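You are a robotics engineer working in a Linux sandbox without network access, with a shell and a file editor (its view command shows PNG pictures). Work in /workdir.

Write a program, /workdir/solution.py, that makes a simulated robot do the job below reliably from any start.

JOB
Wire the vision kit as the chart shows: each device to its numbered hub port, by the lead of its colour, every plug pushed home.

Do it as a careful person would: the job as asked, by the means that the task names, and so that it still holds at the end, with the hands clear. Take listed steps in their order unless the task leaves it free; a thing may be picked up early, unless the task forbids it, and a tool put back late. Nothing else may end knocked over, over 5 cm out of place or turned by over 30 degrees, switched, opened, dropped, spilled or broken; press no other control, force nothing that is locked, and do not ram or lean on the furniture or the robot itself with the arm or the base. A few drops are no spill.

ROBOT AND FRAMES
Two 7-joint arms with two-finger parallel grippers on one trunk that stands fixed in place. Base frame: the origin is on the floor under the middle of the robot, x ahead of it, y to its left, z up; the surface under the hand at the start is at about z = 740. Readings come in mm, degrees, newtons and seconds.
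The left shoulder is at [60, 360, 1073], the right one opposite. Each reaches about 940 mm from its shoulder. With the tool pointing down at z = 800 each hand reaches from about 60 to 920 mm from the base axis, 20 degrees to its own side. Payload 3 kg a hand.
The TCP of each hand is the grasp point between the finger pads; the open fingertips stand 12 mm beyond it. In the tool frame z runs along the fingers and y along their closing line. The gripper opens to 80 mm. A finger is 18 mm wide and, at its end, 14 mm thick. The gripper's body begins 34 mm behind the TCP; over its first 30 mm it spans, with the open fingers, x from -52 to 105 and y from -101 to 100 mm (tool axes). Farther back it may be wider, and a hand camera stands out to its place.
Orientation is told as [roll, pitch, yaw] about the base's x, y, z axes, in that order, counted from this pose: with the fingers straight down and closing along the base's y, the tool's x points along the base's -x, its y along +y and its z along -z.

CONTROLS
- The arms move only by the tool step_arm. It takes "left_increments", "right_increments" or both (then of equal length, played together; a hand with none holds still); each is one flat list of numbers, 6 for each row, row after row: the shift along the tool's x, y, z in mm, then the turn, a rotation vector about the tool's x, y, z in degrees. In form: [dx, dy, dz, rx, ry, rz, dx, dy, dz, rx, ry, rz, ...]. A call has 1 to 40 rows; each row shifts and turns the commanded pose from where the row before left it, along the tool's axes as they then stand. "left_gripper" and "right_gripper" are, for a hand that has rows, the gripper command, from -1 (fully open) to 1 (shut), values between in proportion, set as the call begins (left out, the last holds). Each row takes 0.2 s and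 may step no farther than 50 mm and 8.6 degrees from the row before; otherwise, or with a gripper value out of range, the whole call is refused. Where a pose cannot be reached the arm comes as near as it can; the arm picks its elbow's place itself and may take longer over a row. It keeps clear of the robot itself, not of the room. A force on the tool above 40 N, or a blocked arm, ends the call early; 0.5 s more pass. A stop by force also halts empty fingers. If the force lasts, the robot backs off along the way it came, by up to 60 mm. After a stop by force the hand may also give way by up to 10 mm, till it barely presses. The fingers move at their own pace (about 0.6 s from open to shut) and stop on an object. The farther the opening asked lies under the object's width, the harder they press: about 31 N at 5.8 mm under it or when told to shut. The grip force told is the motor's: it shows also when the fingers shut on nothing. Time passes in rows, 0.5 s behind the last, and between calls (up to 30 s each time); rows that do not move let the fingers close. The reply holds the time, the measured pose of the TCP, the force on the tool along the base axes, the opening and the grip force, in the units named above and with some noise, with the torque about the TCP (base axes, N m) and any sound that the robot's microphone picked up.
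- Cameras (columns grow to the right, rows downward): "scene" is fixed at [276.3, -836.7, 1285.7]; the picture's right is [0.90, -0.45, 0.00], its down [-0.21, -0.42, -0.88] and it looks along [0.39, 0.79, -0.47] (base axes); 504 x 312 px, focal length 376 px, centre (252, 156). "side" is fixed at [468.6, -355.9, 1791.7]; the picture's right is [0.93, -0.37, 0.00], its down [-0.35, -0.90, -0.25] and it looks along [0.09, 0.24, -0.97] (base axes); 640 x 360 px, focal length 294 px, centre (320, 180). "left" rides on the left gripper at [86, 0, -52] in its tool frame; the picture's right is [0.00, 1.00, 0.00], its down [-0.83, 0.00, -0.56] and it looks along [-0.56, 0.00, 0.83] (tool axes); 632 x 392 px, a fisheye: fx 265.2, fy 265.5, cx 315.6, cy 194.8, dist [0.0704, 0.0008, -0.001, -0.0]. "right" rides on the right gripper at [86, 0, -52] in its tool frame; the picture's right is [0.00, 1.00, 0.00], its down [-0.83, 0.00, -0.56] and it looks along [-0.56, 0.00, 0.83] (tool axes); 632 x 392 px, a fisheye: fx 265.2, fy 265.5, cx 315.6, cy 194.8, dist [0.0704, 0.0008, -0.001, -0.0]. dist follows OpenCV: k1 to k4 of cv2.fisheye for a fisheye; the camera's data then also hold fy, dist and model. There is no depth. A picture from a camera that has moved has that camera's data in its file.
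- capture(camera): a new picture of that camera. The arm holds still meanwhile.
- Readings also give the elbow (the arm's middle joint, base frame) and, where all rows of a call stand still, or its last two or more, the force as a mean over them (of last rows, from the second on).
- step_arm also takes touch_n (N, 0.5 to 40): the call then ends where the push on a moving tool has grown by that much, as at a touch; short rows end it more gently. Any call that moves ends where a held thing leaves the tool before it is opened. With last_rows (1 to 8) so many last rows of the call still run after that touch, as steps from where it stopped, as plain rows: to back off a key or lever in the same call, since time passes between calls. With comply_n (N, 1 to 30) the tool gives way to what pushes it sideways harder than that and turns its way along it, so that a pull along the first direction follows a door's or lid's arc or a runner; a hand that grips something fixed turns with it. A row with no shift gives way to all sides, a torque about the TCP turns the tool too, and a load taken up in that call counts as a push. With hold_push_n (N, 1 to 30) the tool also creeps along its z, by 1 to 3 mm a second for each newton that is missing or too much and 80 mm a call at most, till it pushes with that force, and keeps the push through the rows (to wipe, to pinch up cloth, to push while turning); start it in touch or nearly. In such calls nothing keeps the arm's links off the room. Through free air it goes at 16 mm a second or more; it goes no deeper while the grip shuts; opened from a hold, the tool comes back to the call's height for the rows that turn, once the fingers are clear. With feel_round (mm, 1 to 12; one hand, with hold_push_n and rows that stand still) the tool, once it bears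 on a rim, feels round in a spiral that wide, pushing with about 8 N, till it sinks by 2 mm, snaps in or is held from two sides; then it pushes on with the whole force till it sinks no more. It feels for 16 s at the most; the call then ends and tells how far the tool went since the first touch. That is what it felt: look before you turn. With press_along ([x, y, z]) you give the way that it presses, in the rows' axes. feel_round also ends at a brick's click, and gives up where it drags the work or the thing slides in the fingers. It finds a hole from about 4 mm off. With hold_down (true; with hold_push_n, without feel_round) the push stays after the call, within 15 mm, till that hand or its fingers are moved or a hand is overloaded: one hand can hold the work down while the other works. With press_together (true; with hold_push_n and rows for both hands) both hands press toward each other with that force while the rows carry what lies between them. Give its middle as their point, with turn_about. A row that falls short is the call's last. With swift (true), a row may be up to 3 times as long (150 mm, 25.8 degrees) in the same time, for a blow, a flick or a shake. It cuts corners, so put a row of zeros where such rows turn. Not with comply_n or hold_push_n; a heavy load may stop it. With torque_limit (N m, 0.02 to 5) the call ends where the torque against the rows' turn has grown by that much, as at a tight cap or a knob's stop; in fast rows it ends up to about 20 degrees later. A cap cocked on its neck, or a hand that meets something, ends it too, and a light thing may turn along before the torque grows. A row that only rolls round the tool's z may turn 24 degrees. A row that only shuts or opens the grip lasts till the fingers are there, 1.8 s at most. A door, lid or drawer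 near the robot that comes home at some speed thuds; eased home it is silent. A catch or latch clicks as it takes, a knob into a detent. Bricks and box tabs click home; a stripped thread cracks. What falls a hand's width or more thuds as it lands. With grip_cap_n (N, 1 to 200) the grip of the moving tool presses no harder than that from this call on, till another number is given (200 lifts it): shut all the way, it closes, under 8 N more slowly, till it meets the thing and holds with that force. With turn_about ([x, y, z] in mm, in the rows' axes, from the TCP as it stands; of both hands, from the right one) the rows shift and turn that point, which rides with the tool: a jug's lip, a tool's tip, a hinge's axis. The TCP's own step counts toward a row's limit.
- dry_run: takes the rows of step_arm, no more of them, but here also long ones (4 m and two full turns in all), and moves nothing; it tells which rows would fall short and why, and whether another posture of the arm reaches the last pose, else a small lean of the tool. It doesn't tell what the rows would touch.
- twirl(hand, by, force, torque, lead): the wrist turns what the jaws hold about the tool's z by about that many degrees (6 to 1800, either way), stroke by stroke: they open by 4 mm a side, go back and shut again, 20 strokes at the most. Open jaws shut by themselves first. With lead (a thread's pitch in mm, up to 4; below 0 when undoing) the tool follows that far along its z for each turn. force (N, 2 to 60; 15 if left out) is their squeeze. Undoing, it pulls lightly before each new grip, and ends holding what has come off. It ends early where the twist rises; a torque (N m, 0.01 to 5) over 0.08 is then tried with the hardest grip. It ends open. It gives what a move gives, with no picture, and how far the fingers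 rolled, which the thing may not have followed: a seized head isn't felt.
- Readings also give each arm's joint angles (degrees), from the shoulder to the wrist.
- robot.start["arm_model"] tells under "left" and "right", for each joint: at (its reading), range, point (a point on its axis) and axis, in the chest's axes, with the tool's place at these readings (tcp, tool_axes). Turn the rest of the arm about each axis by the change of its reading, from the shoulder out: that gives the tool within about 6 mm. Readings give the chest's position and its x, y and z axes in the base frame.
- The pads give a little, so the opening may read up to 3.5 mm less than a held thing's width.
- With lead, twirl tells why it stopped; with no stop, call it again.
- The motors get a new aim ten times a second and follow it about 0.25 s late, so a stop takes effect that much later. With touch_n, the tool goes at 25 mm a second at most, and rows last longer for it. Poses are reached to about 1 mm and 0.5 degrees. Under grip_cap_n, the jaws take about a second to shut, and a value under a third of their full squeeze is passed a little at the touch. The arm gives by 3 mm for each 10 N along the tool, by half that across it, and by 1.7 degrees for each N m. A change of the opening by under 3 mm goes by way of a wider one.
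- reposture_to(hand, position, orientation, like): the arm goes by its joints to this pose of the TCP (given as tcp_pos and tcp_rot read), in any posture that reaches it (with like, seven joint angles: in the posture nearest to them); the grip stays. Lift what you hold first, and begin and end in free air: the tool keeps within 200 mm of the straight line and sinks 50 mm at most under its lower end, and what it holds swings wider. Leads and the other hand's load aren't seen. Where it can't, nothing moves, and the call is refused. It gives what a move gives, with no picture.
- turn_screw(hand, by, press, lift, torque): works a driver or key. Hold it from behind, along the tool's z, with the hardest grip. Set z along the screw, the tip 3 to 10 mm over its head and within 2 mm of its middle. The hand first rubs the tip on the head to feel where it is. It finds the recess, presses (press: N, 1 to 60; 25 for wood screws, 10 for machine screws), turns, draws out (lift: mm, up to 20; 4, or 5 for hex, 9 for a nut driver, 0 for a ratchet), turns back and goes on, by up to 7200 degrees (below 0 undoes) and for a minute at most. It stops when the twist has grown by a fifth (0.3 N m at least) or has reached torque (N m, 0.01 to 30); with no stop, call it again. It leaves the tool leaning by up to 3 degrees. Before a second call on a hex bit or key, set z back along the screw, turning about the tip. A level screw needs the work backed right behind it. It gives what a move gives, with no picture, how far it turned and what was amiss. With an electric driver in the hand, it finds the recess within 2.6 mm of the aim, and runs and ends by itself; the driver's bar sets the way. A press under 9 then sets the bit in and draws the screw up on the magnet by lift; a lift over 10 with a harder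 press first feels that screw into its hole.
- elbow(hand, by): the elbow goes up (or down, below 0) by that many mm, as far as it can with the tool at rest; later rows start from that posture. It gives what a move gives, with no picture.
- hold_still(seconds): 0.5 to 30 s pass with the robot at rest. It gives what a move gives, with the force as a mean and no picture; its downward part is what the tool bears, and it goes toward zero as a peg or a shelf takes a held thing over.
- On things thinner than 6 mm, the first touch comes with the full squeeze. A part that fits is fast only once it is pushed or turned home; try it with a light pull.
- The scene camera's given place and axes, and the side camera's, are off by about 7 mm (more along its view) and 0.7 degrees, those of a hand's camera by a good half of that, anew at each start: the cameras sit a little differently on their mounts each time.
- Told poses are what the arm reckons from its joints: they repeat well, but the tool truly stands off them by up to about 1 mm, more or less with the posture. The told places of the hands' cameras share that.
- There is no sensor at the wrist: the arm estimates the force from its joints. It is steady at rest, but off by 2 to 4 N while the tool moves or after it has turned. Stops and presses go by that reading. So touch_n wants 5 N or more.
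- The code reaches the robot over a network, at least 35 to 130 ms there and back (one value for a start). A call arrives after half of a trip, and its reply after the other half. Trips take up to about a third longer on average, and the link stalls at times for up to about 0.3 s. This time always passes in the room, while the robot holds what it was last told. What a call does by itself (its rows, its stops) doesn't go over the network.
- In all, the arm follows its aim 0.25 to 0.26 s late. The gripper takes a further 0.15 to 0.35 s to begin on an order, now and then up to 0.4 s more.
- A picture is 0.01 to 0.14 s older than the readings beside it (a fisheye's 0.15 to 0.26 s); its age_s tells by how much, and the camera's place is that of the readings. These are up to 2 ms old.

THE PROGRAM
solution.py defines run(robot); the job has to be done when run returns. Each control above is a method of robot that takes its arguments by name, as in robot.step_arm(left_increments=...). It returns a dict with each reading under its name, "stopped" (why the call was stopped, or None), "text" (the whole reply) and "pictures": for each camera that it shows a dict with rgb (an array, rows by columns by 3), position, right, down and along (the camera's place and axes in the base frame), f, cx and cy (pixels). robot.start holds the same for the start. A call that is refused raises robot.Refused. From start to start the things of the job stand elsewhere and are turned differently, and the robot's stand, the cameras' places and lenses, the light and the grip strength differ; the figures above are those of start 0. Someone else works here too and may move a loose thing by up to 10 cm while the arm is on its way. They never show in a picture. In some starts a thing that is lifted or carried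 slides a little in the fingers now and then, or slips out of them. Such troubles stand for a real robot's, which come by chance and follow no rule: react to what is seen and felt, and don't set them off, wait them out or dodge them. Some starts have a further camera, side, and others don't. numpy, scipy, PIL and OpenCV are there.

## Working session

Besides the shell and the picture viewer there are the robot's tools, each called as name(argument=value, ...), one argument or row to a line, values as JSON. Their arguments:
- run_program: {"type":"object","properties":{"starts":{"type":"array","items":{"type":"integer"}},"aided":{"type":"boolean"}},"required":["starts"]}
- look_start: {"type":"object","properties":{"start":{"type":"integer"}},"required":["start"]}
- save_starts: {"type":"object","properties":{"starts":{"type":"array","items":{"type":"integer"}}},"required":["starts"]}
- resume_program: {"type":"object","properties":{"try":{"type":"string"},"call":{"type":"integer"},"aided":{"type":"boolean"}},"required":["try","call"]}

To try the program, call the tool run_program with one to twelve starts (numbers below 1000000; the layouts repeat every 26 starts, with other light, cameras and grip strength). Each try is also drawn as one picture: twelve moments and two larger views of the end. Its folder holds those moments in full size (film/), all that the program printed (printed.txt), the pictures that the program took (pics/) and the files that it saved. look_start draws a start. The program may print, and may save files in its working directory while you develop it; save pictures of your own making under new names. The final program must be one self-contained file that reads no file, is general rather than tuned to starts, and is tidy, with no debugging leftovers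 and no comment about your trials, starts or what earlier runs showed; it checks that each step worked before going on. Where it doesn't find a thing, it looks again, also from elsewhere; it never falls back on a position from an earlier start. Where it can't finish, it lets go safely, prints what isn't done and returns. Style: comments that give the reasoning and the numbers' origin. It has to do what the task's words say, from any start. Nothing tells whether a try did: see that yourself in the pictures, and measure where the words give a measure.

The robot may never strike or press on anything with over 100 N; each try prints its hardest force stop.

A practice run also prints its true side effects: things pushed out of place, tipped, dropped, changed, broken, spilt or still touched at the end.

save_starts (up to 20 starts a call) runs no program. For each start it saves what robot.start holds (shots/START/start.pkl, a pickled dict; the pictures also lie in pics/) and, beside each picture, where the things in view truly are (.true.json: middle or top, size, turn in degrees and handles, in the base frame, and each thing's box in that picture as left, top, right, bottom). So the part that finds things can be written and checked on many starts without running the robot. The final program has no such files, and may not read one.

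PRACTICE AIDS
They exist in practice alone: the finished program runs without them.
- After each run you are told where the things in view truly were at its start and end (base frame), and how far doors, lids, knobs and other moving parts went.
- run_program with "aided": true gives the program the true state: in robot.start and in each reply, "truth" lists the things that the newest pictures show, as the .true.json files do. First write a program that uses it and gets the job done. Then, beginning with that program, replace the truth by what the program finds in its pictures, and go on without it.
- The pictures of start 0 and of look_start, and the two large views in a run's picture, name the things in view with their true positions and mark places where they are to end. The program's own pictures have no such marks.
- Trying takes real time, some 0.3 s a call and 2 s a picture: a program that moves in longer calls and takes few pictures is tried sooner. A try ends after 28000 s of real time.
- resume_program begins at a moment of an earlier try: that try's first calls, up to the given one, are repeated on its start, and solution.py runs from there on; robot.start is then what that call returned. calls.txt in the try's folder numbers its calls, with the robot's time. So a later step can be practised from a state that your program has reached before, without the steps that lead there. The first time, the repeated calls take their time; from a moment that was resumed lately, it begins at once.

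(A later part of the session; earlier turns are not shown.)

View /workdir/view/a.png

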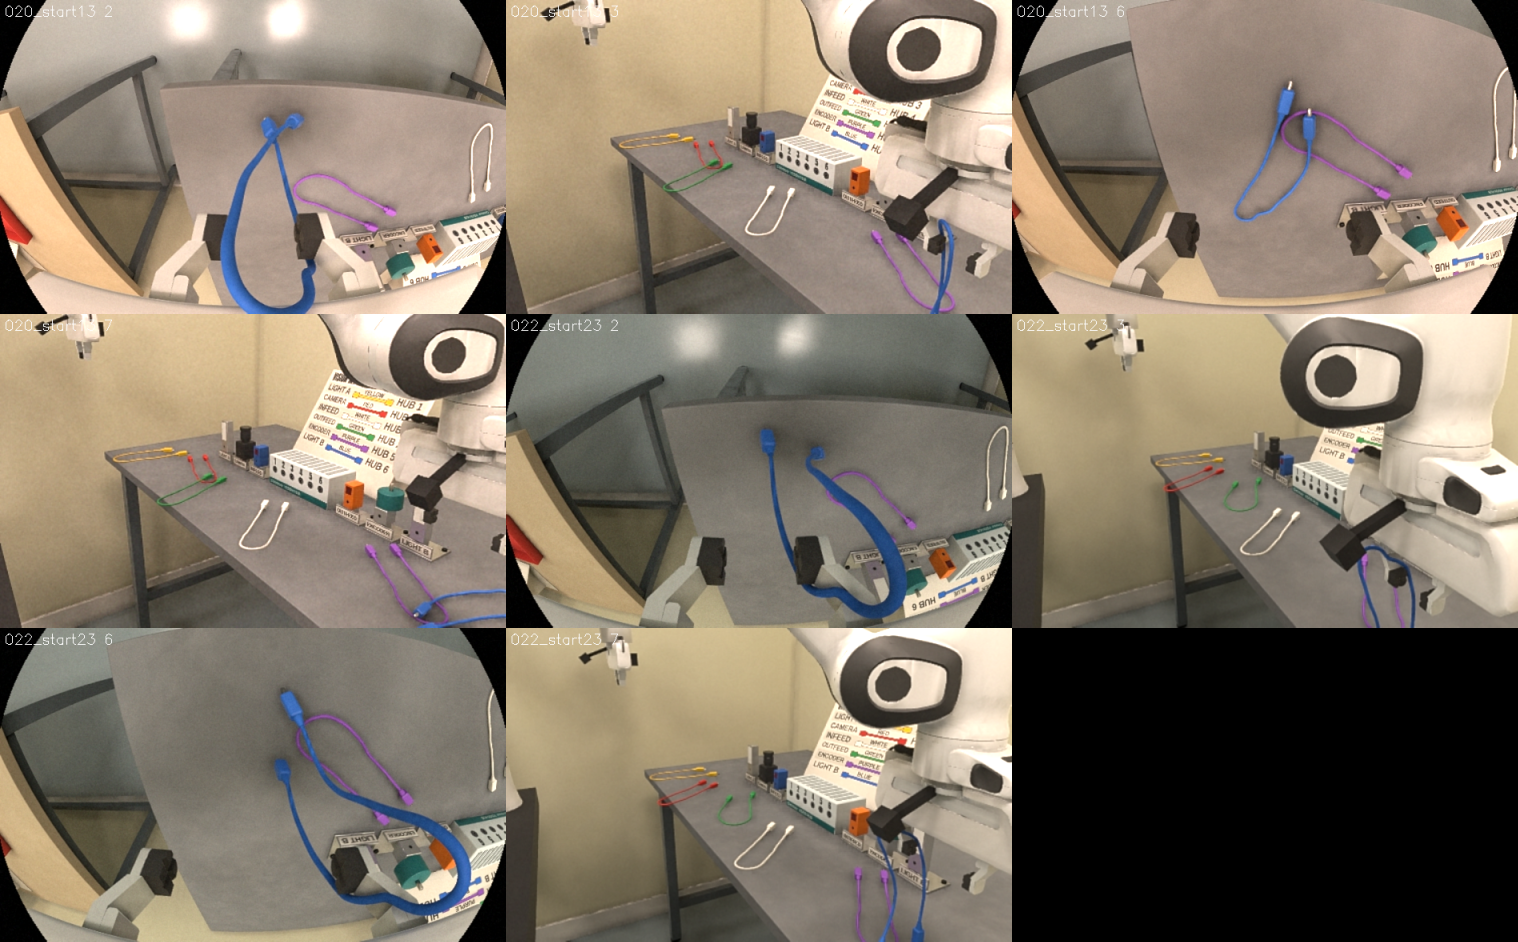

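```bash
cd /workdir/dev && wc -l src/*.py && cat src/10_head.py src/20_view.py
```

```text
  206 src/10_head.py
  193 src/20_view.py
  120 src/30_hand.py
  117 src/40_kit.py
  133 src/50_chart.py
  178 src/60_leads.py
  422 src/70_plan.py
  350 src/80_job.py
 1719 total
"""Wire the vision kit as its chart shows.

The program finds the row of devices, calibrates both hand cameras, and reads the chart against
the devices' name plates. Then it repeats: look at a lead, choose one action (plug in, lay a
plug down elsewhere, or tow the lead by its cord), do it, and check it. At the end it looks at
all twelve sockets again.

Lengths are in mm, angles in degrees. All planning is in the kit's frame: the origin lies on the
table under the middle of the hub's face, x points into the sockets, y to the left and z up.
Sizes of the kit and the leads were measured in calibrated pictures; those of the hand come from
the robot's description and from pictures of one hand taken by the other.
"""
import itertools
from collections import Counter, namedtuple
from functools import cached_property

import cv2
import numpy as np
from scipy import ndimage
from scipy.optimize import least_squares, linear_sum_assignment
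from scipy.spatial import cKDTree
from scipy.spatial.transform import Rotation

# --------------------------------------------------------------------------------------------
# The things
# --------------------------------------------------------------------------------------------

TABLE_Z = 740.0        # as the task tells it; refined from the sockets' height
BENCH_DEPTH = 285.0    # table top in front of the kit
SOCKET_Z = 45.0
DEVICES = {"LIGHT A": 340.0, "CAMERA": 255.0, "INFEED": 170.0,
           "OUTFEED": -170.0, "ENCODER": -255.0, "LIGHT B": -340.0}
PORTS = {f"HUB {n}": 34.0 * (3.5 - n) for n in range(1, 7)}
SOCKETS = {**DEVICES, **PORTS}    # name: y

# A plug's own frame sits in the middle of its square body, with x toward the pin.
PLUG_HALF = np.array([13.0, 6.5, 6.5])
PIN_LENGTH = 9.5
BOOT_END = -24.0
CORD_RADIUS = 2.2
CORD_LENGTH = 360.0

# Hue and saturation once a picture is balanced so that the table is grey.
TINTS = {"red": (4, 0.75), "yellow": (47, 0.79), "green": (136, 0.60), "blue": (218, 0.75),
         "purple": (275, 0.51), "orange": (23, 0.80), "teal": (180, 0.58)}
COLOURS = ("red", "yellow", "green", "blue", "purple", "white")


def box(x, y, z):
    """An axis-parallel box as its low and high corner, from three ranges."""
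    return np.sort(np.array([x, y, z], float), axis=1).T


def kit_parts():
    """The fixed kit as (box, colours of lead that cannot be told from that part)."""
    light = [((-1, 24), 15, (28, 123), {"white"})]
    bodies = {
        "LIGHT A": light,
        "LIGHT B": light,
        "CAMERA": [((0, 42), 21, (28, 77), set()), ((6, 38), 8, (77, 123), set()),
                   ((9, 35), 16, (77, 123), set())],
        "INFEED": [((0, 34), 12, (28, 82), {"blue", "red", "purple"})],
        "OUTFEED": [((0, 34), 12, (28, 82), {"red", "yellow"})],
        "ENCODER": [((0, 45), 15, (28, 58), {"white"}), ((2, 56), 27, (58, 88), set()),
                    ((25, 33), 4, (88, 108), {"white"})]}
    stand = [((-1, 61), 37, (0, 4), {"white"}), ((43, 55), 34, (4, 8), {"white"}),
             ((0, 4), 33, (0, 28), {"white"}), ((4, 26), 13, (0, 28), {"white"})]
    parts = [(box((0, 88), (-109, 109), (0, 16)), set()),
             (box((0, 88), (-109, 109), (16, 79)), {"white"}),
             (box((6, 88), (-132, 132), (0, 8)), {"white"})]
    for name, y in DEVICES.items():
        parts += [(box(x, (y - half, y + half), z), alike)
                  for x, half, z, alike in stand + bodies[name]]
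    return parts


PLUG_BOX = box((BOOT_END, PLUG_HALF[0] + PIN_LENGTH), (-7, 7), (-7, 7))
KIT_PARTS = kit_parts()
KIT_BOXES = np.array([part for part, _ in KIT_PARTS])

# The hand, in tool axes. First the outline that the camera sees of a shut finger's rubber pad.
PAD_EDGES = np.array([[(8.8, 2.5, 9.5), (8.8, 9.5, 9.5)], [(8.8, 9.7, 9.5), (8.8, 9.8, -5.8)],
                      [(8.8, 8.8, -5.8), (-8.8, 8.8, -5.8)], [(-8.8, 8.5, -5.8), (-8.8, 2, -5.8)]])
PAD_BACK, FINGERTIP = -5.8, 12.0
HAND_BOXES = np.array([
    box((-20, 20), (-102, 102), (-110, -34)),     # gripper body
    box((-52, -20), (-18, 18), (-78, -41)),       # block opposite the camera
    box((-46, 46), (-60, 60), (-190, -95)),       # flange
    box((20, 80), (-6, 6), (-92, -64)),           # camera bracket
    box((73, 107), (-13, 13), (-76, -55)),        # camera, a cube standing on its edge
    box((84, 96), (-13, 13), (-55, -45))])
FULL_OPENING = 80.0


def finger_boxes(opening):
    """Both fingers at this opening: the 14 mm tip, then the shank, which widens to 26 mm."""
    half = opening / 2
    steps = [(9, 0, 14.5, (PAD_BACK, FINGERTIP)), (9.5, 7, 20, (-13, PAD_BACK)),
             (11, 10, 26, (-36, -13))]
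    return np.array([box((-x, x), (side * (half + inner), side * (half + outer)), z)
                     for x, inner, outer, z in steps for side in (-1, 1)])


class Trouble(Exception):
    """The job cannot go on."""


# --------------------------------------------------------------------------------------------
# Geometry
# --------------------------------------------------------------------------------------------

X, Y, Z = np.eye(3)


def turn(vector):
    """Rotation matrix of a rotation vector."""
    return cv2.Rodrigues(np.radians(np.asarray(vector, float)))[0]


def wrap(angle):
    return (angle + 180.0) % 360.0 - 180.0


def heading(vector):
    return np.degrees(np.arctan2(vector[..., 1], vector[..., 0]))


def length(vector):
    return np.linalg.norm(vector, axis=-1)


def unit(vector):
    return vector / (length(vector)[..., None] + 1e-9)


def lattice(*ranges):
    """All combinations of the ranges' values, one in each row."""
    return np.stack(np.meshgrid(*ranges, indexing="ij"), -1).reshape(-1, len(ranges)).astype(float)


class Pose:
    """A frame given by its origin and its axes (columns) in an outer frame."""

    def __init__(self, at=(0, 0, 0), axes=np.eye(3)):
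        self.at = np.array(at, float)
        self.axes = np.array(axes, float)

    def __matmul__(self, inner):
        return Pose(self.outer(inner.at), self.axes @ inner.axes)

    def outer(self, points):
        return np.asarray(points) @ self.axes.T + self.at

    def inner(self, points):
        return (np.asarray(points) - self.at) @ self.axes

    def inverse(self):
        return Pose(self.inner(np.zeros(3)), self.axes.T)

    def shifted(self, by):
        return Pose(self.at + by, self.axes)

    def at_height(self, z):
        return self.shifted((z - self.at[2]) * Z)

    def turn_to(self, other):
        return Rotation.from_matrix(self.axes.T @ other.axes).as_rotvec(degrees=True)

    def steps_to(self, other, shift, angle):
        """Poses on the straight way to the other one, at most so many mm and degrees apart."""
        way, spin = other.at - self.at, self.turn_to(other)
        count = max(1, int(np.ceil(max(length(way) / shift, length(spin) / angle))))
        return [Pose(self.at + way * k / count, self.axes @ turn(spin * k / count))
                for k in range(1, count + 1)]


def tool_pose(at, yaw=0.0, tilt=0.0):
    """The tool with its camera behind it, facing `yaw`, its fingers swung forward by `tilt`."""
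    return Pose(at, turn(yaw * Z) @ turn(-tilt * Y) @ np.diag([-1.0, 1.0, -1.0]))


def seat_of(socket):
    """The middle of a plug that is pushed home."""
    return np.array([-PLUG_HALF[0], SOCKETS[socket], SOCKET_Z])


def ray_span(origin, rays, bounds):
    """Where rays enter and leave boxes; a ray misses if it would leave before it enters."""
    rays = np.where(np.abs(rays) < 1e-6, 1e-6, rays)
    low, high = (bounds[..., 0, :] - origin) / rays, (bounds[..., 1, :] - origin) / rays
    return np.minimum(low, high).max(-1), np.maximum(low, high).min(-1)


def grown(boxes, margin):
    return boxes + np.array([[-margin], [margin]])


def gap(pose, boxes, fixed):
    """The least gap between boxes that ride with the pose and fixed ones (separating axes)."""
    own = pose.axes.T
    axes = np.concatenate([np.eye(3), own, unit(np.cross(np.eye(3)[:, None], own)).reshape(9, 3)])
    apart = np.abs((pose.outer(boxes.mean(1)) @ axes.T)[:, None] - fixed.mean(1) @ axes.T)
    sizes = (np.ptp(boxes, axis=1) @ np.abs(own @ axes.T))[:, None] + np.ptp(fixed, axis=1) @ np.abs(axes.T)
    return (apart - sizes / 2).max(-1).min()


# --------------------------------------------------------------------------------------------
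# Pictures
# --------------------------------------------------------------------------------------------

# The rims of a unit cube's faces, in short pieces because a fisheye bends straight lines.
SQUARE = np.transpose([np.interp(np.arange(32) / 8, range(5), side)
                       for side in ([0, 1, 1, 0, 0], [0, 0, 1, 1, 0])])
CUBE_FACES = np.array([np.insert(SQUARE, axis, end, 1) for axis in range(3) for end in (0, 1)])


class Lens:
    """OpenCV's fisheye model."""

    def __init__(self, picture):
        self.focal = np.array([picture["f"], picture["fy"]])
        self.centre = np.array([picture["cx"], picture["cy"]])
        self.series = np.append(np.asarray(picture["dist"])[::-1], 1.0)
        rows, columns = picture["rgb"].shape[:2]
        flat = (np.stack(np.meshgrid(range(columns), range(rows)), -1) - self.centre) / self.focal
        bent = angle = length(flat)[..., None]
        for _ in range(15):
            angle = bent / np.polyval(self.series, angle ** 2)
        self.rays = np.concatenate([unit(flat) * np.sin(angle), np.cos(angle)], -1)
        self.rays = self.rays.astype(np.float32)
        # The image circle is as wide as the picture; its rim is blurred.
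        self.unlit = bent[..., 0] * self.focal[0] > columns / 2 - 8

    def project(self, points):
        angle = np.arctan2(length(points[..., :2]), points[..., 2])[..., None]
        bent = angle * np.polyval(self.series, np.minimum(angle, 1.5) ** 2)
        return self.centre + self.focal * bent * unit(points[..., :2])


def sample(image, pixels, outside=0.0):
    """Interpolated values of a one-channel image at (column, row) places."""
    return ndimage.map_coordinates(np.asarray(image, np.float32), [pixels[..., 1], pixels[..., 0]],
                                   order=1, cval=outside)


def blur(image, sigma):
    return cv2.GaussianBlur(np.asarray(image, np.float32), (0, 0), sigma)


def widened(mask, pixels):
    disc = cv2.getStructuringElement(cv2.MORPH_ELLIPSE, (2 * pixels + 1,) * 2)
    return cv2.dilate(mask.astype(np.uint8), disc) > 0


def blobs(mask, least):
    """The connected patches of at least so many pixels, largest first, as (column, row) lists."""
    count, labels, stats, _ = cv2.connectedComponentsWithStats(mask.astype(np.uint8))
    areas = stats[:, cv2.CC_STAT_AREA]
    return [np.argwhere(labels == k)[:, ::-1]
            for k in sorted(range(1, count), key=lambda k: -areas[k]) if areas[k] >= least]


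# depth: pixels within the lead's outline (negative outside); blind: where it could be unseen.
Evidence = namedtuple("Evidence", "depth blind")


class View:
    """One picture of a hand's camera."""

    def __init__(self, hand, picture):
        self.hand, self.lens = hand, hand.lens
        self.rgb = np.asarray(picture["rgb"], np.uint8)
        self.told_camera = Pose(picture["position"], np.transpose(
            [picture["right"], picture["down"], picture["along"]]))
        self.told_tool = hand.told_pose()
        self.opening = hand.opening()
        self.evidences = {}

    @property
    def camera(self):
        return self.hand.kit.inverse() @ self.told_camera @ self.hand.mount

    @property
    def tool(self):
        return self.hand.kit.inverse() @ self.told_tool

    def project(self, points):
        return self.lens.project(self.camera.inner(points))

    def pixel_size(self, points):
        return length(points - self.camera.at) / self.lens.focal[0]

    def rays(self, pixels):
        return self.lens.rays[pixels[..., 1], pixels[..., 0]] @ self.camera.axes.T

    def at_height(self, pixels, z):
        """Where the pixels' rays come down to that height (very far off if they don't)."""
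        rays, origin = self.rays(pixels), self.camera.at
        return origin + rays * ((z - origin[2]) / np.minimum(rays[..., 2], -1e-3))[..., None]

    def flattened(self, origin, right, down, size):
        """The brightness over a plane; right and down are one pixel's steps."""
        places = lattice(range(size[1]), range(size[0])) @ np.array([down, right]) + origin
        return sample(self.brightness, self.project(places)).reshape(size[::-1])

    def outline(self, boxes, frame=Pose()):
        """The pixels that these boxes, given in that frame, cover."""
        mask = np.zeros(self.rgb.shape[:2], np.uint8)
        for low, high in boxes:
            for face in self.project(frame.outer(low + CUBE_FACES * (high - low))):
                cv2.fillPoly(mask, [np.int32(face.round())], 1)
        return mask > 0

    @cached_property
    def brightness(self):
        return self.rgb.max(2).astype(np.float32)

    @cached_property
    def hidden(self):
        """Pixels that show the hand itself, or nothing."""
        boxes = [*grown(finger_boxes(self.opening), 0.5), grown(HAND_BOXES[0], 3)]
        return self.outline(boxes, self.tool) | self.lens.unlit

    @cached_property
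    def kit_outlines(self):
        """For each colour, the pixels where the kit looks like it; under None, the whole kit."""
        return {key: self.outline([grown(bounds, 1.5) for bounds, alike in KIT_PARTS
                                   if key is None or key in alike]) for key in (None, *COLOURS)}

    @cached_property
    def hsv(self):
        """Hue, saturation and value, with the table in front of the kit as neutral grey."""
        pixels = np.argwhere(~self.hidden)[::23, ::-1]
        x, y, _ = self.at_height(pixels, 0.0).T
        pixels = pixels[(x < -20) & (x > 15 - BENCH_DEPTH) & (np.abs(y) < 550)]
        if len(pixels) > 500:
            self.hand.grey = np.median(self.rgb[pixels[:, 1], pixels[:, 0]], axis=0) + 0.5
        return cv2.cvtColor(blur(self.rgb / self.hand.grey, 0.6), cv2.COLOR_RGB2HSV)

    def tinted(self, tint):
        """Pixels of that hue with a good half of its saturation."""
        hue, saturation = TINTS[tint]
        spread = 11 if hue < 60 else 20    # red, orange and yellow lie close together
        h, s, v = cv2.split(self.hsv)
        return ((np.abs(wrap(h - hue)) < spread) & (s > 0.56 * saturation) & (s * v > 0.14)
                & ~self.lens.unlit)

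    @cached_property
    def leads(self):
        """The pixels of each lead. White is what is far brighter than the table around it."""
        _, saturation, value = cv2.split(self.hsv)
        masks = {}
        for colour in TINTS.keys() & COLOURS:
            # Blur spreads a strong colour; a third of its strength still keeps the shaded sides.
            strength = saturation * value * self.tinted(colour)
            masks[colour] = strength > cv2.dilate(strength, np.ones((7, 7))) / 3
        plain = ~widened(np.any(list(masks.values()), axis=0), 1) & ~self.hidden
        table = open_table = (plain & ~self.kit_outlines[None])[::4, ::4]
        coarse = value[::4, ::4]
        for _ in range(3):
            level = (blur(coarse * table, 6) + 1e-3) / (blur(table, 6) + 1e-3)
            table = open_table & (coarse < 1.25 * level)
        # The white lead is about 2.1 times as bright as the table, its shaded sides 1.2 times.
        glow = value / cv2.resize(level, value.shape[::-1]) * (plain & (saturation < 0.27))
        masks["white"] = (glow > 1.2) & widened(glow > 1.45, 3)
        return {colour: masks[colour] & ~self.kit_outlines[colour] for colour in COLOURS}

    def hooked_finger(self, colour):
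        """The finger (-1 or 1 along the tool's y) on which that lead hangs, else 0.

        So near the camera a cord is 12 pixels wide, and it crosses a finger of 35.
        """
        for blob in blobs(self.leads[colour], 1200):
            columns = blob[self.hidden[blob[:, 1], blob[:, 0]], 0]
            if len(columns) > 280:
                return np.sign(np.median(columns) - self.lens.centre[0])
        return 0

    def evidence(self, colour):
        """What the picture tells of one lead."""
        if colour not in self.evidences:
            own = self.leads[colour]
            others = np.any([mask for key, mask in self.leads.items() if key != colour], axis=0)
            blind = (widened(others, 2) | self.hidden | self.kit_outlines[colour]) & ~own
            inside, outside = (cv2.distanceTransform(np.uint8(mask), cv2.DIST_L2, 5)
                               for mask in (own, ~own))
            depth = blur(np.where(own, inside - 0.5, 0.5 - np.minimum(outside, 99)), 0.6)
            self.evidences[colour] = Evidence(depth, blind.astype(np.float32))
        return self.evidences[colour]

    def depth_in(self, colour, points):
        """How many mm the points seem to lie within the lead's outline; NaN if it can't be told."""
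        evidence, pixels = self.evidence(colour), self.project(points)
        depth = sample(evidence.depth, pixels) * self.pixel_size(points)
        behind_kit = (points[..., 0] > 0) & (sample(self.kit_outlines[None], pixels) > 0.5)
        blind = (sample(evidence.blind, pixels, 1.0) > 0.5) | (behind_kit & (depth < 0))
        return np.where(blind, np.nan, depth)
```

```bash
cd /workdir/dev && cat src/30_hand.py && cat build.sh devtail.py x1.py
```

```text
# --------------------------------------------------------------------------------------------
# Moving a hand
# --------------------------------------------------------------------------------------------

ROW_TIME = 0.2
STILL_ROW = [0.0] * 6
TRAVEL_Z = 170.0    # with the TCP this high the hand clears the whole kit


class Hand:
    """One arm with its gripper and camera. Its methods take and give poses in the kit's frame."""

    def __init__(self, robot, name, kit):
        self.robot, self.name = robot, name
        self.side = 1 if name == "left" else -1
        self.reply = robot.start
        self.lens = Lens(robot.start["pictures"][name])
        self.shoulder = np.add(robot.start["chest position"],
                               robot.start["arm_model"][name]["point"][0])
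        self.kit = kit        # as this arm reckons it, which takes up the arm's own error
        self.mount = Pose()   # the true camera in the frame of the told one
        self.grey = np.full(3, 90.0)
        self.popped = False   # whether a plug was heard to come out as this hand moved

    def reading(self, key):
        return np.array(self.reply[f"{self.name}_{key}"], float)

    def told_pose(self):
        spin = Rotation.from_euler("xyz", self.reading("tcp_rot"), degrees=True).as_matrix()
        return Pose(self.reading("tcp_pos"), spin @ tool_pose(np.zeros(3)).axes)

    def pose(self):
        return self.kit.inverse() @ self.told_pose()

    def opening(self):
        return float(self.reading("gripper_width"))

    def holds(self, plug):
        """Whether the shut fingers stand as wide as a plug, or else a cord; the pads give 1 mm."""
        return 10.5 < self.opening() < 14.5 if plug else 1.5 < self.opening() < 6.5

    def heard(self, sound):
        return sound in str(self.reply.get("heard", ""))

    def reaches(self, pose):
        """Whether the arm gets there with some slack in its elbow and its last joint.

        By the arm's model the wrist lies 207 mm behind the TCP and 88 mm to the side, at most
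        719 mm from the shoulder, and the last joint turns 119 degrees outward, 209 inward.
        """
        x, y, z = (self.kit @ pose).inner(self.shoulder) + 207 * Z
        outward = self.side * np.degrees(np.arctan2(y, x))
        return np.hypot(np.hypot(x, y) - 88, z) < 708 and -150 < outward < 108

    def play(self, rows, opening=None, **options):
        """Send rows, 40 at a time. True if they all ran."""
        if opening is not None:
            options[f"{self.name}_gripper"] = float(1 - 2 * opening / FULL_OPENING)
        for first in range(0, len(rows), 40):
            options[f"{self.name}_increments"] = np.ravel(rows[first:first + 40]).tolist()
            self.reply = self.robot.step_arm(**options)
            self.popped |= self.heard("pop")
            if self.reply["stopped"]:
                return False
        return True

    def move(self, *poses, speed=200.0, rest=0, **options):
        """Go through the poses on straight lines, then stand for `rest` rows. True if there.

        The rows count from the measured pose, so a short last move takes out the arm's offset.
        """
        rows, last = [], self.pose()
        for pose in poses:
            for step in last.steps_to(pose, speed * ROW_TIME, 8.0):
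                rows.append([*last.inner(step.at), *last.turn_to(step)])
                last = step
        ran = self.play(rows + [STILL_ROW] * rest, **options)
        return ran and length(self.pose().at - last.at) < 6 and length(self.pose().turn_to(last)) < 3

    def grip(self, opening):
        """Set the fingers. They may take 0.75 s to begin, so wait till they stand."""
        self.play([STILL_ROW] * 3, opening)
        if abs(self.opening() - opening) > 2 and self.reading("finger_force") < 10:
            self.play([STILL_ROW] * 3, opening)

    def unwind(self):
        """Bring the elbow back up and the wrist back behind the hand; they drift with use."""
        joints = self.reading("joint angles")
        if abs(joints[2]) < 30 and abs(joints[4]) < 30:
            return
        bearing = -self.side * heading(self.told_pose().at - self.shoulder)
        like = [bearing, 30, 0, 100, 0, 50, bearing + self.side * self.reading("tcp_rot")[2]]
        try:
            self.reply = self.robot.reposture_to(
                hand=self.name, position=self.reading("tcp_pos").tolist(),
                orientation=self.reading("tcp_rot").tolist(), like=[float(a) for a in like])
        except self.robot.Refused:
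            pass    # nothing moved; it is tried again after the next scan

    def look(self):
        return View(self, self.robot.capture(camera=self.name)["pictures"][self.name])

    def look_from(self, *poses, **options):
        # Two still rows, because the picture is up to 0.26 s older than the pose told with it.
        self.move(*poses, rest=2, **options)
        return self.look()

    def rise(self):
        if self.pose().at[2] < TRAVEL_Z - 5:
            self.move(self.pose().at_height(TRAVEL_Z))

    def park(self):
        """Rise, and stand before the own shoulder, out of the other arm's way."""
        spot = self.kit.inverse() @ tool_pose(self.shoulder + [380, self.side * 50, -10])
        if length(self.pose().at - spot.at) > 10:
            self.rise()
            self.move(spot, speed=240)



#!/bin/bash
# usage: build.sh [final | extra.py]
cd /workdir
if [ "$1" = final ]; then cat dev/src/*.py | grep -v '#DEV$' > solution.py
else cat dev/src/*.py $1 dev/devtail.py > solution.py; cat dev/src/*.py $1 dev/devtail.py > dev/sol.py; fi
python3 -m py_compile solution.py


# ---- development harness (not part of the final program) ----
import pickle as _pk, time as _tm
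np.set_printoptions(precision=1, suppress=True, linewidth=200)
_REC = []; _LOG = None
def log(*a):
    t = next((r[2]['time_s'] for r in _REC[::-1] if isinstance(r[2], dict) and 'time_s' in r[2]), 0)
    print(f'[{len(_REC)} {t:.0f}s]', *[round(float(x), 2) if isinstance(x, (float, np.floating)) else x for x in a], flush=True, file=_LOG)
class _Recorder:
    def __init__(s, robot): s.r = robot; s.start = robot.start; s.Refused = robot.Refused
    def __getattr__(s, n):
        def f(**kw):
            try: r = getattr(s.r, n)(**kw)
            except s.Refused as e:
                _REC.append((n, kw, str(e))); log('REFUSED', n, e); raise
            q = {k: v for k, v in r.items() if k not in ('pictures', 'text')}
            q['pictures'] = {c: {k: v for k, v in p.items() if k != 'rgb'} for c, p in r.get('pictures', {}).items()}
            _REC.append((n, dict(kw), q))
            if (r.get('heard') or r.get('stopped')) and not (r.get('heard') == 'snap' and 'it sank' in (r.get('stopped') or '')): log('   !', n, r.get('heard'), (r.get('stopped') or '')[:130])
            return r
        return f
_C={'red':(255,0,0),'yellow':(255,255,0),'green':(0,255,0),'blue':(0,140,255),'purple':(255,0,255),'white':(255,255,255)}
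def dev_scene(job, leads, colour, plan, k=1.2):
    views = leads[colour].views; y0 = views[1].camera.at[1]
    W, H = int(520*k), int(400*k)
    P = lambda p: np.int32(np.stack([(y0+260-p[...,1])*k, (100-p[...,0])*k], -1).round())
    px = np.float32(views[1].project(lattice(100-np.arange(H)/k, y0+260-np.arange(W)/k, [2]))).reshape(H, W, 2)
    im = (cv2.remap(views[1].rgb, px, None, 1)*.7).astype(np.uint8)
    for b in [*KIT_BOXES, *(PLUG_BOX+seat_of(s) for s in job.seated)]: cv2.rectangle(im, *map(tuple, P(b).tolist()), (0,110,110))
    for c, l in leads.items():
        for p, q in zip(l.points, P(l.points).tolist()): cv2.circle(im, tuple(q), 0 if p[2] < 14 else 1, _C[c])
    for pl in leads[colour].plugs:
        cv2.polylines(im, [P(pl.pose.outer([[-13,6.5,0],[13,6.5,0],[22,0,0],[13,-6.5,0],[-13,-6.5,0]]))], True, (0,255,255))
        for p in pl.cord[::3]: cv2.circle(im, tuple(P(p).tolist()), 3, (0,0,0))
    text = f'{len(_REC)} {colour} none'
    if plan:
        g = plan.grasp; kind = dev_kind(plan)
        yaw = lambda p: round(float(wrap(heading(p.axes[:, 1])-90)))
        text = f'{len(_REC)} {colour} {kind} {g.hand.name} c{plan.cost:.1f}'
        log('ACT', text, g.pose.at, 'yaw', yaw(g.pose), 'tilt', round(float(np.degrees(np.arccos(-g.pose.axes[2,2])))), 'open', g.opening, '->', plan.route[-1].at, yaw(plan.route[-1]), 'z', plan.route[1].at[2])
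        for pose, col in ((g.pose, (255,150,0)), (plan.route[-1], (150,150,255))):
            for lo, hi in [*finger_boxes(g.opening)[:2], *HAND_BOXES[[0,4]]][:4 if pose is g.pose else 2]:
                cv2.polylines(im, [cv2.convexHull(P(pose.outer(lattice(*zip(lo, hi)))))], True, col)
    else: log('NOPLAN', colour)
    cv2.putText(im, text, (4, H-8), 0, .6, (255,255,255), 1)
    cv2.imwrite(f'{_OUT}act_{len(_REC):04d}.jpg', im[..., ::-1], [1, 92])
def dev_kind(p):
    return p.socket and p.socket + '!' * (p.plug.cord is None) or ('sort' if len(p.route) == 7 else ('tow', 'lay')[p.grasp.held is not None])
_OUT = ''
_run = globals().get('run')
def run(robot):
    global _LOG
    t = _tm.time()
    if getattr(robot, 'replay', False) is not True: _LOG = open('log.txt', 'w')
    try: _run(_Recorder(robot))
    finally:
        log('real', _tm.time() - t, 'cpu', _tm.process_time())
        if getattr(robot, 'replay', False) is not True:
            _pk.dump((robot.start, _REC), open('rec.pkl', 'wb'))

MOST_ACTIONS=32
```

```bash
cd /workdir/dev && cat src/80_job.py
```

```text
# --------------------------------------------------------------------------------------------
# Doing the job
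# --------------------------------------------------------------------------------------------

MOST_ACTIONS = 60    # twelve are needed at the least
PUSH_N = 20.0        # a plug snaps home with less
PULL_N = 4.0         # a latched plug holds twice as much


class Job:
    """What is known of the kit and the leads, and the steps that wire them."""

    def __init__(self, robot):
        # Until the kit is found, its frame only says which part of a picture is table.
        x, y, _ = np.mean([robot.start[f"{name}_tcp_pos"] for name in ("left", "right")], axis=0)
        self.hands = [Hand(robot, name, Pose([x + 230, y, TABLE_Z])) for name in ("left", "right")]
        self.first_views = [View(hand, robot.start["pictures"][hand.name]) for hand in self.hands]
        self.hand = None     # the one at work; the other is parked
        self.wiring = {}     # colour: its two sockets
        self.seated = {}     # socket: the grasp with which its plug was pushed home
        self.loose = {}      # colour: where its loose plugs were last seen
        self.in_the_way = set()    # colours of the leads that are yet to be set aside
        self.tried = []      # the hand's pose at each grasp so far
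        self.shifts = Counter()    # colour: how often it was shifted since a plug of it went in
        self.daring = 0      # bits of other leads that the fingers may brush; grows when stuck

    def use(self, hand):
        if hand is not self.hand:
            for other in self.hands:
                if other is not hand:
                    other.park()
            self.hand = hand
        return hand

    def empty_sockets(self, colour):
        return [socket for socket in self.wiring[colour] if socket not in self.seated]

    # ---- Getting ready

    def find_kit(self):
        views = self.first_views
        for shift in ((0, 120, 40), (0, -240, 0), (80, 120, 40), None):
            found = locate_kit(views)
            if found:
                kit = self.hands[0].kit @ found
                for hand in self.hands:
                    hand.kit = kit
                return
            if shift:
                views = [hand.look_from(hand.pose().shifted(shift))
                         for hand in self.hands[::np.sign(shift[1])]]
        raise Trouble("the kit was not found")

    def calibrate_hand(self, hand):
        """Look at the sockets on the hand's side from four places, and calibrate on them."""
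        self.use(hand)
        for nudge in ((0, 0, 0), (-15, 30, 15), (-30, -25, 30)):
            spots = [tool_pose(np.add((x, hand.side * y, z), nudge), 0, tilt) for x, y, z, tilt in
                     ((-110, 200, 150, 10), (-60, 300, 100, 25), (-60, 180, 100, 25), (-60, 60, 100, 25))]
            views = [hand.look_from(spot) for spot in spots]
            before = hand.kit, hand.mount
            if calibrate(hand, views):
                return views
            hand.kit, hand.mount = before
        raise Trouble(f"the {hand.name} camera could not be calibrated")

    def read_wiring(self, views):
        """Read the name plates, then the chart, until two readings of it agree."""
        plates, readings = read_plates(views), []
        for z in (130, 80):
            plates = plates or read_plates([
                self.use(hand).look_from(tool_pose((-70, hand.side * y, z), 0, 20))
                for hand in self.hands for y in (340, 255, 170)])
        if not plates:
            raise Trouble("the name plates could not be read")
        for hand in self.hands:
            for x, y, z in ((0, 70, 290), (0, 20, 300), (-40, 130, 310), (30, 50, 320), (-70, 0, 300)):
                self.use(hand).rise()
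                chart = read_chart(hand.look_from(tool_pose((x, hand.side * y, z), 0, 45)))
                if chart and chart in readings:
                    self.wiring = {colour: (plates[name], port) for colour, (name, port) in chart.items()}
                    return
                readings.append(chart)
        raise Trouble("the chart could not be read")

    # ---- Looking at the leads

    def scan(self, x, y):
        """All leads, as three views round that spot of the table show them."""
        base_y = self.hand.kit.outer([x, y, 0])[1]
        hand = self.use(max(self.hands, key=lambda h: h.side * base_y + 70 * (h is self.hand)))
        hand.rise()
        # The camera is 86 mm behind the TCP and sees forward from straight below itself.
        x, y = np.clip(x + 10, -200, -45), np.clip(y, -480, 480)
        views = []
        for back, aside in ((0, 55), (90, 0), (0, -55)):
            pose = tool_pose((x - back, y + hand.side * aside, TRAVEL_Z))
            while not hand.reaches(pose):
                pose = pose.shifted([-5, 5 * hand.side, 0])
            views.append(hand.look_from(pose, opening=FULL_OPENING))
        hand.unwind()
        leads = {colour: Lead(views, colour) for colour in self.wiring}
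        for colour, sockets in self.wiring.items():
            for socket in self.seated.keys() & sockets:
                if abs(SOCKETS[socket] - y) < 150 and not leads[colour].fills(socket):
                    log("LOST", socket)  #DEV
                    del self.seated[socket]
        return leads

    def note_plugs(self, lead, y):
        """Bring up to date where the lead's plugs lie within the range of a scan."""
        elsewhere = [at for at in self.loose.get(lead.colour, []) if abs(at[1] - y) > 170]
        here = [plug.pose.at for plug in lead.plugs]
        elsewhere = [at for at in elsewhere if all(length(at - seen) > 25 for seen in here)]
        self.loose[lead.colour] = (here + elsewhere)[:len(self.empty_sockets(lead.colour))]

    def survey(self):
        """Look over the whole row, from the working hand's end."""
        for y in self.hand.side * np.array([310, 105, -105, -310]):
            for colour, lead in self.scan(-70, y).items():
                if self.empty_sockets(colour):
                    self.note_plugs(lead, y)

    def find(self, colour):
        """A scan that shows the lead's loose plugs from near by, if any does.

        One plug is enough: if its twin is hidden, moving the one will bring out the other.
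        """
        known = self.loose.get(colour) or [seat_of(socket) for socket in self.empty_sockets(colour)]
        spots = np.vstack([np.mean(known, axis=0)[:2], lattice((-60, -200), range(-450, 451, 180))])
        for socket in self.seated.keys() & self.wiring[colour]:
            spots[0, 1] = np.clip(spots[0, 1], SOCKETS[socket] - TRAIL, SOCKETS[socket] + TRAIL)
            spots = spots[np.abs(spots[:, 1] - SOCKETS[socket]) < SPAN]
        for x, y in sorted(spots, key=lambda at: length(at - spots[0])):
            leads = self.scan(x, y)
            self.note_plugs(leads[colour], y)
            if leads[colour].plugs:
                middle = np.mean(self.loose[colour], axis=0)
                if abs(middle[1] - y) > 70 or abs(min(middle[0], -55) - min(x, -55)) > 70:
                    leads = self.scan(*middle[:2])
                    self.note_plugs(leads[colour], middle[1])
            if leads[colour].plugs:
                break
        return leads

    def order(self):
        """The unfinished leads, the most urgent first.

        They are wired from the hub outward, so each one's second plug lies outside the cords
        wired so far. Of two that are as far out, the one with farther to go is first.
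        """
        def rank(colour):
            y = DEVICES[self.wiring[colour][0]]
            way = max((abs(at[1] - y) for at in self.loose[colour]), default=0)
            if colour in self.in_the_way:
                return 0, way
            return len(self.empty_sockets(colour)), abs(y), -self.shifts[colour], -way

        return sorted(filter(self.empty_sockets, self.wiring), key=rank)

    def lies_aside(self, lead):
        """Whether the lead's plugs and legs lie beyond the ends of the row."""
        side = np.sign(DEVICES[self.wiring[lead.colour][0]])
        places = [at for plug in lead.plugs for at in (plug.pose.at, knee(plug))]
        return min((side * at[1] for at in places), default=0) > 410

    # ---- Handling them

    def take(self, plug, grasp, colour):
        """Lower the hand and shut it. True if it holds the plug or cord."""
        _, hand, pose, opening, held = grasp
        self.use(hand).rise()
        self.tried.append(pose)
        up = -pose.axes[:, 2] if plug.cord is None else Z    # a seated plug may be held aslant
        hover = pose.shifted(75 * up)
        view = hand.look_from(hover.at_height(TRAVEL_Z), hover, opening=opening)
        target = plug.pose.outer(PLUG_CORE) if held else plug.cord[length(plug.cord - pose.at) < 20]
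        depths = view.depth_in(colour, target)
        log("    hover", np.nanmean(depths), np.mean(depths < -2.5), np.isnan(depths).mean())  #DEV
        if np.mean(depths < -2.5) > 0.3:
            return False    # it has been moved since the scan
        if not (hand.move(pose.shifted(22 * up), speed=70) and hand.move(pose, speed=25, touch_n=9)):
            log("    blocked at", hand.pose().at - pose.at, hand.reading("force"))  #DEV
            if length(hand.pose().at - pose.at) > 2.5:
                return False
        log("    down", hand.pose().at - pose.at, hand.reading("force"))  #DEV
        if hand.pose().at[2] > pose.at[2] + 0.3:
            hand.move(pose, rest=1, touch_n=9)
        hand.grip(0)
        log("    grip", hand.opening(), hand.reading("finger_force"), hand.pose().at - pose.at, hand.reading("force"))  #DEV
        return hand.holds(held)

    def let_go(self, colour, opening=RELEASE_OPENING):
        """Open, wider still above the cords, and rise; shed the lead if it hangs on a finger."""
        hand, low = self.hand, self.hand.pose()
        hand.grip(min(max(opening, hand.opening() + 4), FULL_OPENING))
        hand.move(low.shifted(20 * Z), speed=60)
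        hand.move(low.shifted(60 * Z), speed=50, opening=min(hand.opening() + 14, FULL_OPENING))
        for _ in range(3):
            finger = hand.look_from(hand.pose().at_height(TRAVEL_Z)).hooked_finger(colour)
            if not finger:
                return
            log("HOOKED", finger)  #DEV
            self.shed(finger)

    def shed(self, finger):
        """Lower the lead with that finger uppermost, and slip the finger out of its loop."""
        hand, pose = self.hand, self.hand.pose()
        level = tool_pose((-160, np.clip(pose.at[1], -500, 500), 90), heading(pose.axes[:, 1]) - 90)
        rolled = level @ Pose(axes=turn(-45 * finger * X))
        hand.move(level.at_height(TRAVEL_Z), rolled, rolled.shifted(50 * finger * level.axes[:, 1]),
                  level.at_height(TRAVEL_Z), speed=80, opening=FULL_OPENING)

    def set_down(self, route):
        """Carry what is held along the route, till it touches the table."""
        hand = self.hand
        if not hand.move(*route[:-1], speed=90):
            route = [hand.pose().at_height(route[-1].at[2])]
        log("    carried", hand.opening())  #DEV
        if hand.opening() > 1:
            hand.move(route[-1].shifted(1.5 * Z), speed=25, touch_n=8)

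    def push_home(self, route):
        """Carry the plug to before its socket, feel for the hole and push. True if it snaps in."""
        hand, ready = self.hand, route[-1]
        if not (hand.move(*route[:-1], speed=120) and hand.holds(plug=True)):
            return False
        for reach in (4, 8):
            if not (hand.move(ready, speed=50) and hand.holds(plug=True)):
                return False
            hand.look()  #DEV
            hand.play([STILL_ROW] * 3, hold_push_n=PUSH_N, feel_round=reach,
                      press_along=ready.axes[0].tolist())
            log("    push", hand.pose().at - ready.at - STAND_OFF * X, hand.opening(), hand.reading("force"), [v for k, v in hand.reply.items() if "first touch" in k])  #DEV
            if hand.heard("snap"):
                return True
        return False

    def leave_seated(self, socket, grasp):
        """Let go of a plug that is home, and back off along the fingers so as not to brush it."""
        hand = self.hand
        hand.grip(RELEASE_OPENING)
        self.seated[socket] = grasp._replace(pose=hand.pose(), opening=RELEASE_OPENING)
        hand.move(hand.pose() @ Pose(-60 * Z), speed=80)

    def deliver(self, plan, colour):
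        """Plug the held plug in, or else lay it before its socket to take it afresh."""
        if self.push_home(plan.route):
            self.leave_seated(plan.socket, plan.grasp)
            return True
        log("FAILED push")  #DEV
        back = self.hand.pose().shifted(-25 * X)
        spot = Pose((-110, back.at[1], lowest(28)), plan.grasp.held.axes.T)
        self.set_down([back, back.at_height(max(back.at[2], CARRY_Z)), spot.at_height(CARRY_Z), spot])
        self.let_go(colour)
        return False

    def press_again(self):
        """Push the seated plugs once more: a tug that popped one may have loosened others."""
        self.survey()
        for hand in sorted(self.hands, key=lambda hand: hand is not self.hand):
            hand.popped = False
            for colour, sockets in self.wiring.items():
                for socket in self.seated.keys() & sockets:
                    grasp = self.seated[socket]
                    if grasp.hand is not hand:
                        continue
                    if self.take(seated_plug(socket), grasp, colour):
                        hand.play([STILL_ROW] * 6, hold_push_n=PUSH_N, press_along=grasp.pose.axes[0].tolist())
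                        log("PRESSED", socket, hand.pose().at - grasp.pose.at, hand.reading("force"))  #DEV
                        self.leave_seated(socket, grasp)
                        continue
                    log("FAILED press", socket)  #DEV
                    if hand.opening() < 10:
                        del self.seated[socket]
                    self.let_go(colour)

    def act(self, colour):
        """Do one thing toward wiring that lead. False if nothing can be done for it now."""
        leads = self.find(colour)
        if colour in self.in_the_way and (self.lies_aside(leads[colour]) or self.shifts[colour] > 5):
            dev_scene(self, leads, colour, None)  #DEV
            self.in_the_way.remove(colour)
            self.shifts[colour] = 0
            return True
        plan = Planner(self, leads, colour).best()
        dev_scene(self, leads, colour, plan)  #DEV
        if not plan:
            return False
        hand, place = plan.grasp.hand, plan.plug.pose.at
        if not self.take(plan.plug, plan.grasp, colour):
            log("FAILED take")  #DEV
            self.let_go(colour)
            return True
        self.loose[colour] = [at for at in self.loose[colour] if at is not place]
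        if self.seated.pop(plan.socket, None):
            hand.move(plan.route[0], speed=25)
            hand.popped = False
        if plan.socket and self.deliver(plan, colour):
            self.shifts[colour] = 0
            return True
        if not plan.socket:
            self.shifts[colour] += 1
            self.set_down(plan.route)
            self.let_go(colour, plan.release)
        self.loose[colour] = [hand.pose().outer(plan.grasp.pose.inner(place)) * [1, 1, 0]]
        return True

    def wire(self):
        self.find_kit()
        self.read_wiring([view for hand in self.hands[::-1] for view in self.calibrate_hand(hand)])
        self.survey()
        # The outermost devices' leads come last; till then they would be buried or run over.
        self.in_the_way = {colour for colour, (device, _) in self.wiring.items()
                           if abs(DEVICES[device]) == max(DEVICES.values())}
        for _ in range(MOST_ACTIONS):
            if any(hand.popped for hand in self.hands):
                self.press_again()
            if not self.order():
                self.survey()
                if not self.order():
                    return
            log("order", self.order())  #DEV
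            if any(self.act(colour) for colour in self.order()):
                self.daring = 0
            elif self.daring > 40:
                raise Trouble("the remaining plugs were not found or cannot be reached")
            else:
                self.daring += 15
        raise Trouble("too many attempts failed")

    def finish(self):
        """Let go of what is held, clear the hands, and tell what isn't done."""
        for hand in self.hands:
            hand.park()
        missing = [f"{colour} plug in {socket}"
                   for colour in self.wiring for socket in self.empty_sockets(colour)]
        if missing or not self.wiring:
            print("Not done:", ", ".join(missing) or "no lead is wired")
        else:
            print("All twelve plugs are home as the chart shows.")


def run(robot):
    job = Job(robot)
    try:
        job.wire()
    except (Trouble, robot.Refused) as trouble:
        print("Stopped:", trouble)
    job.finish()
```

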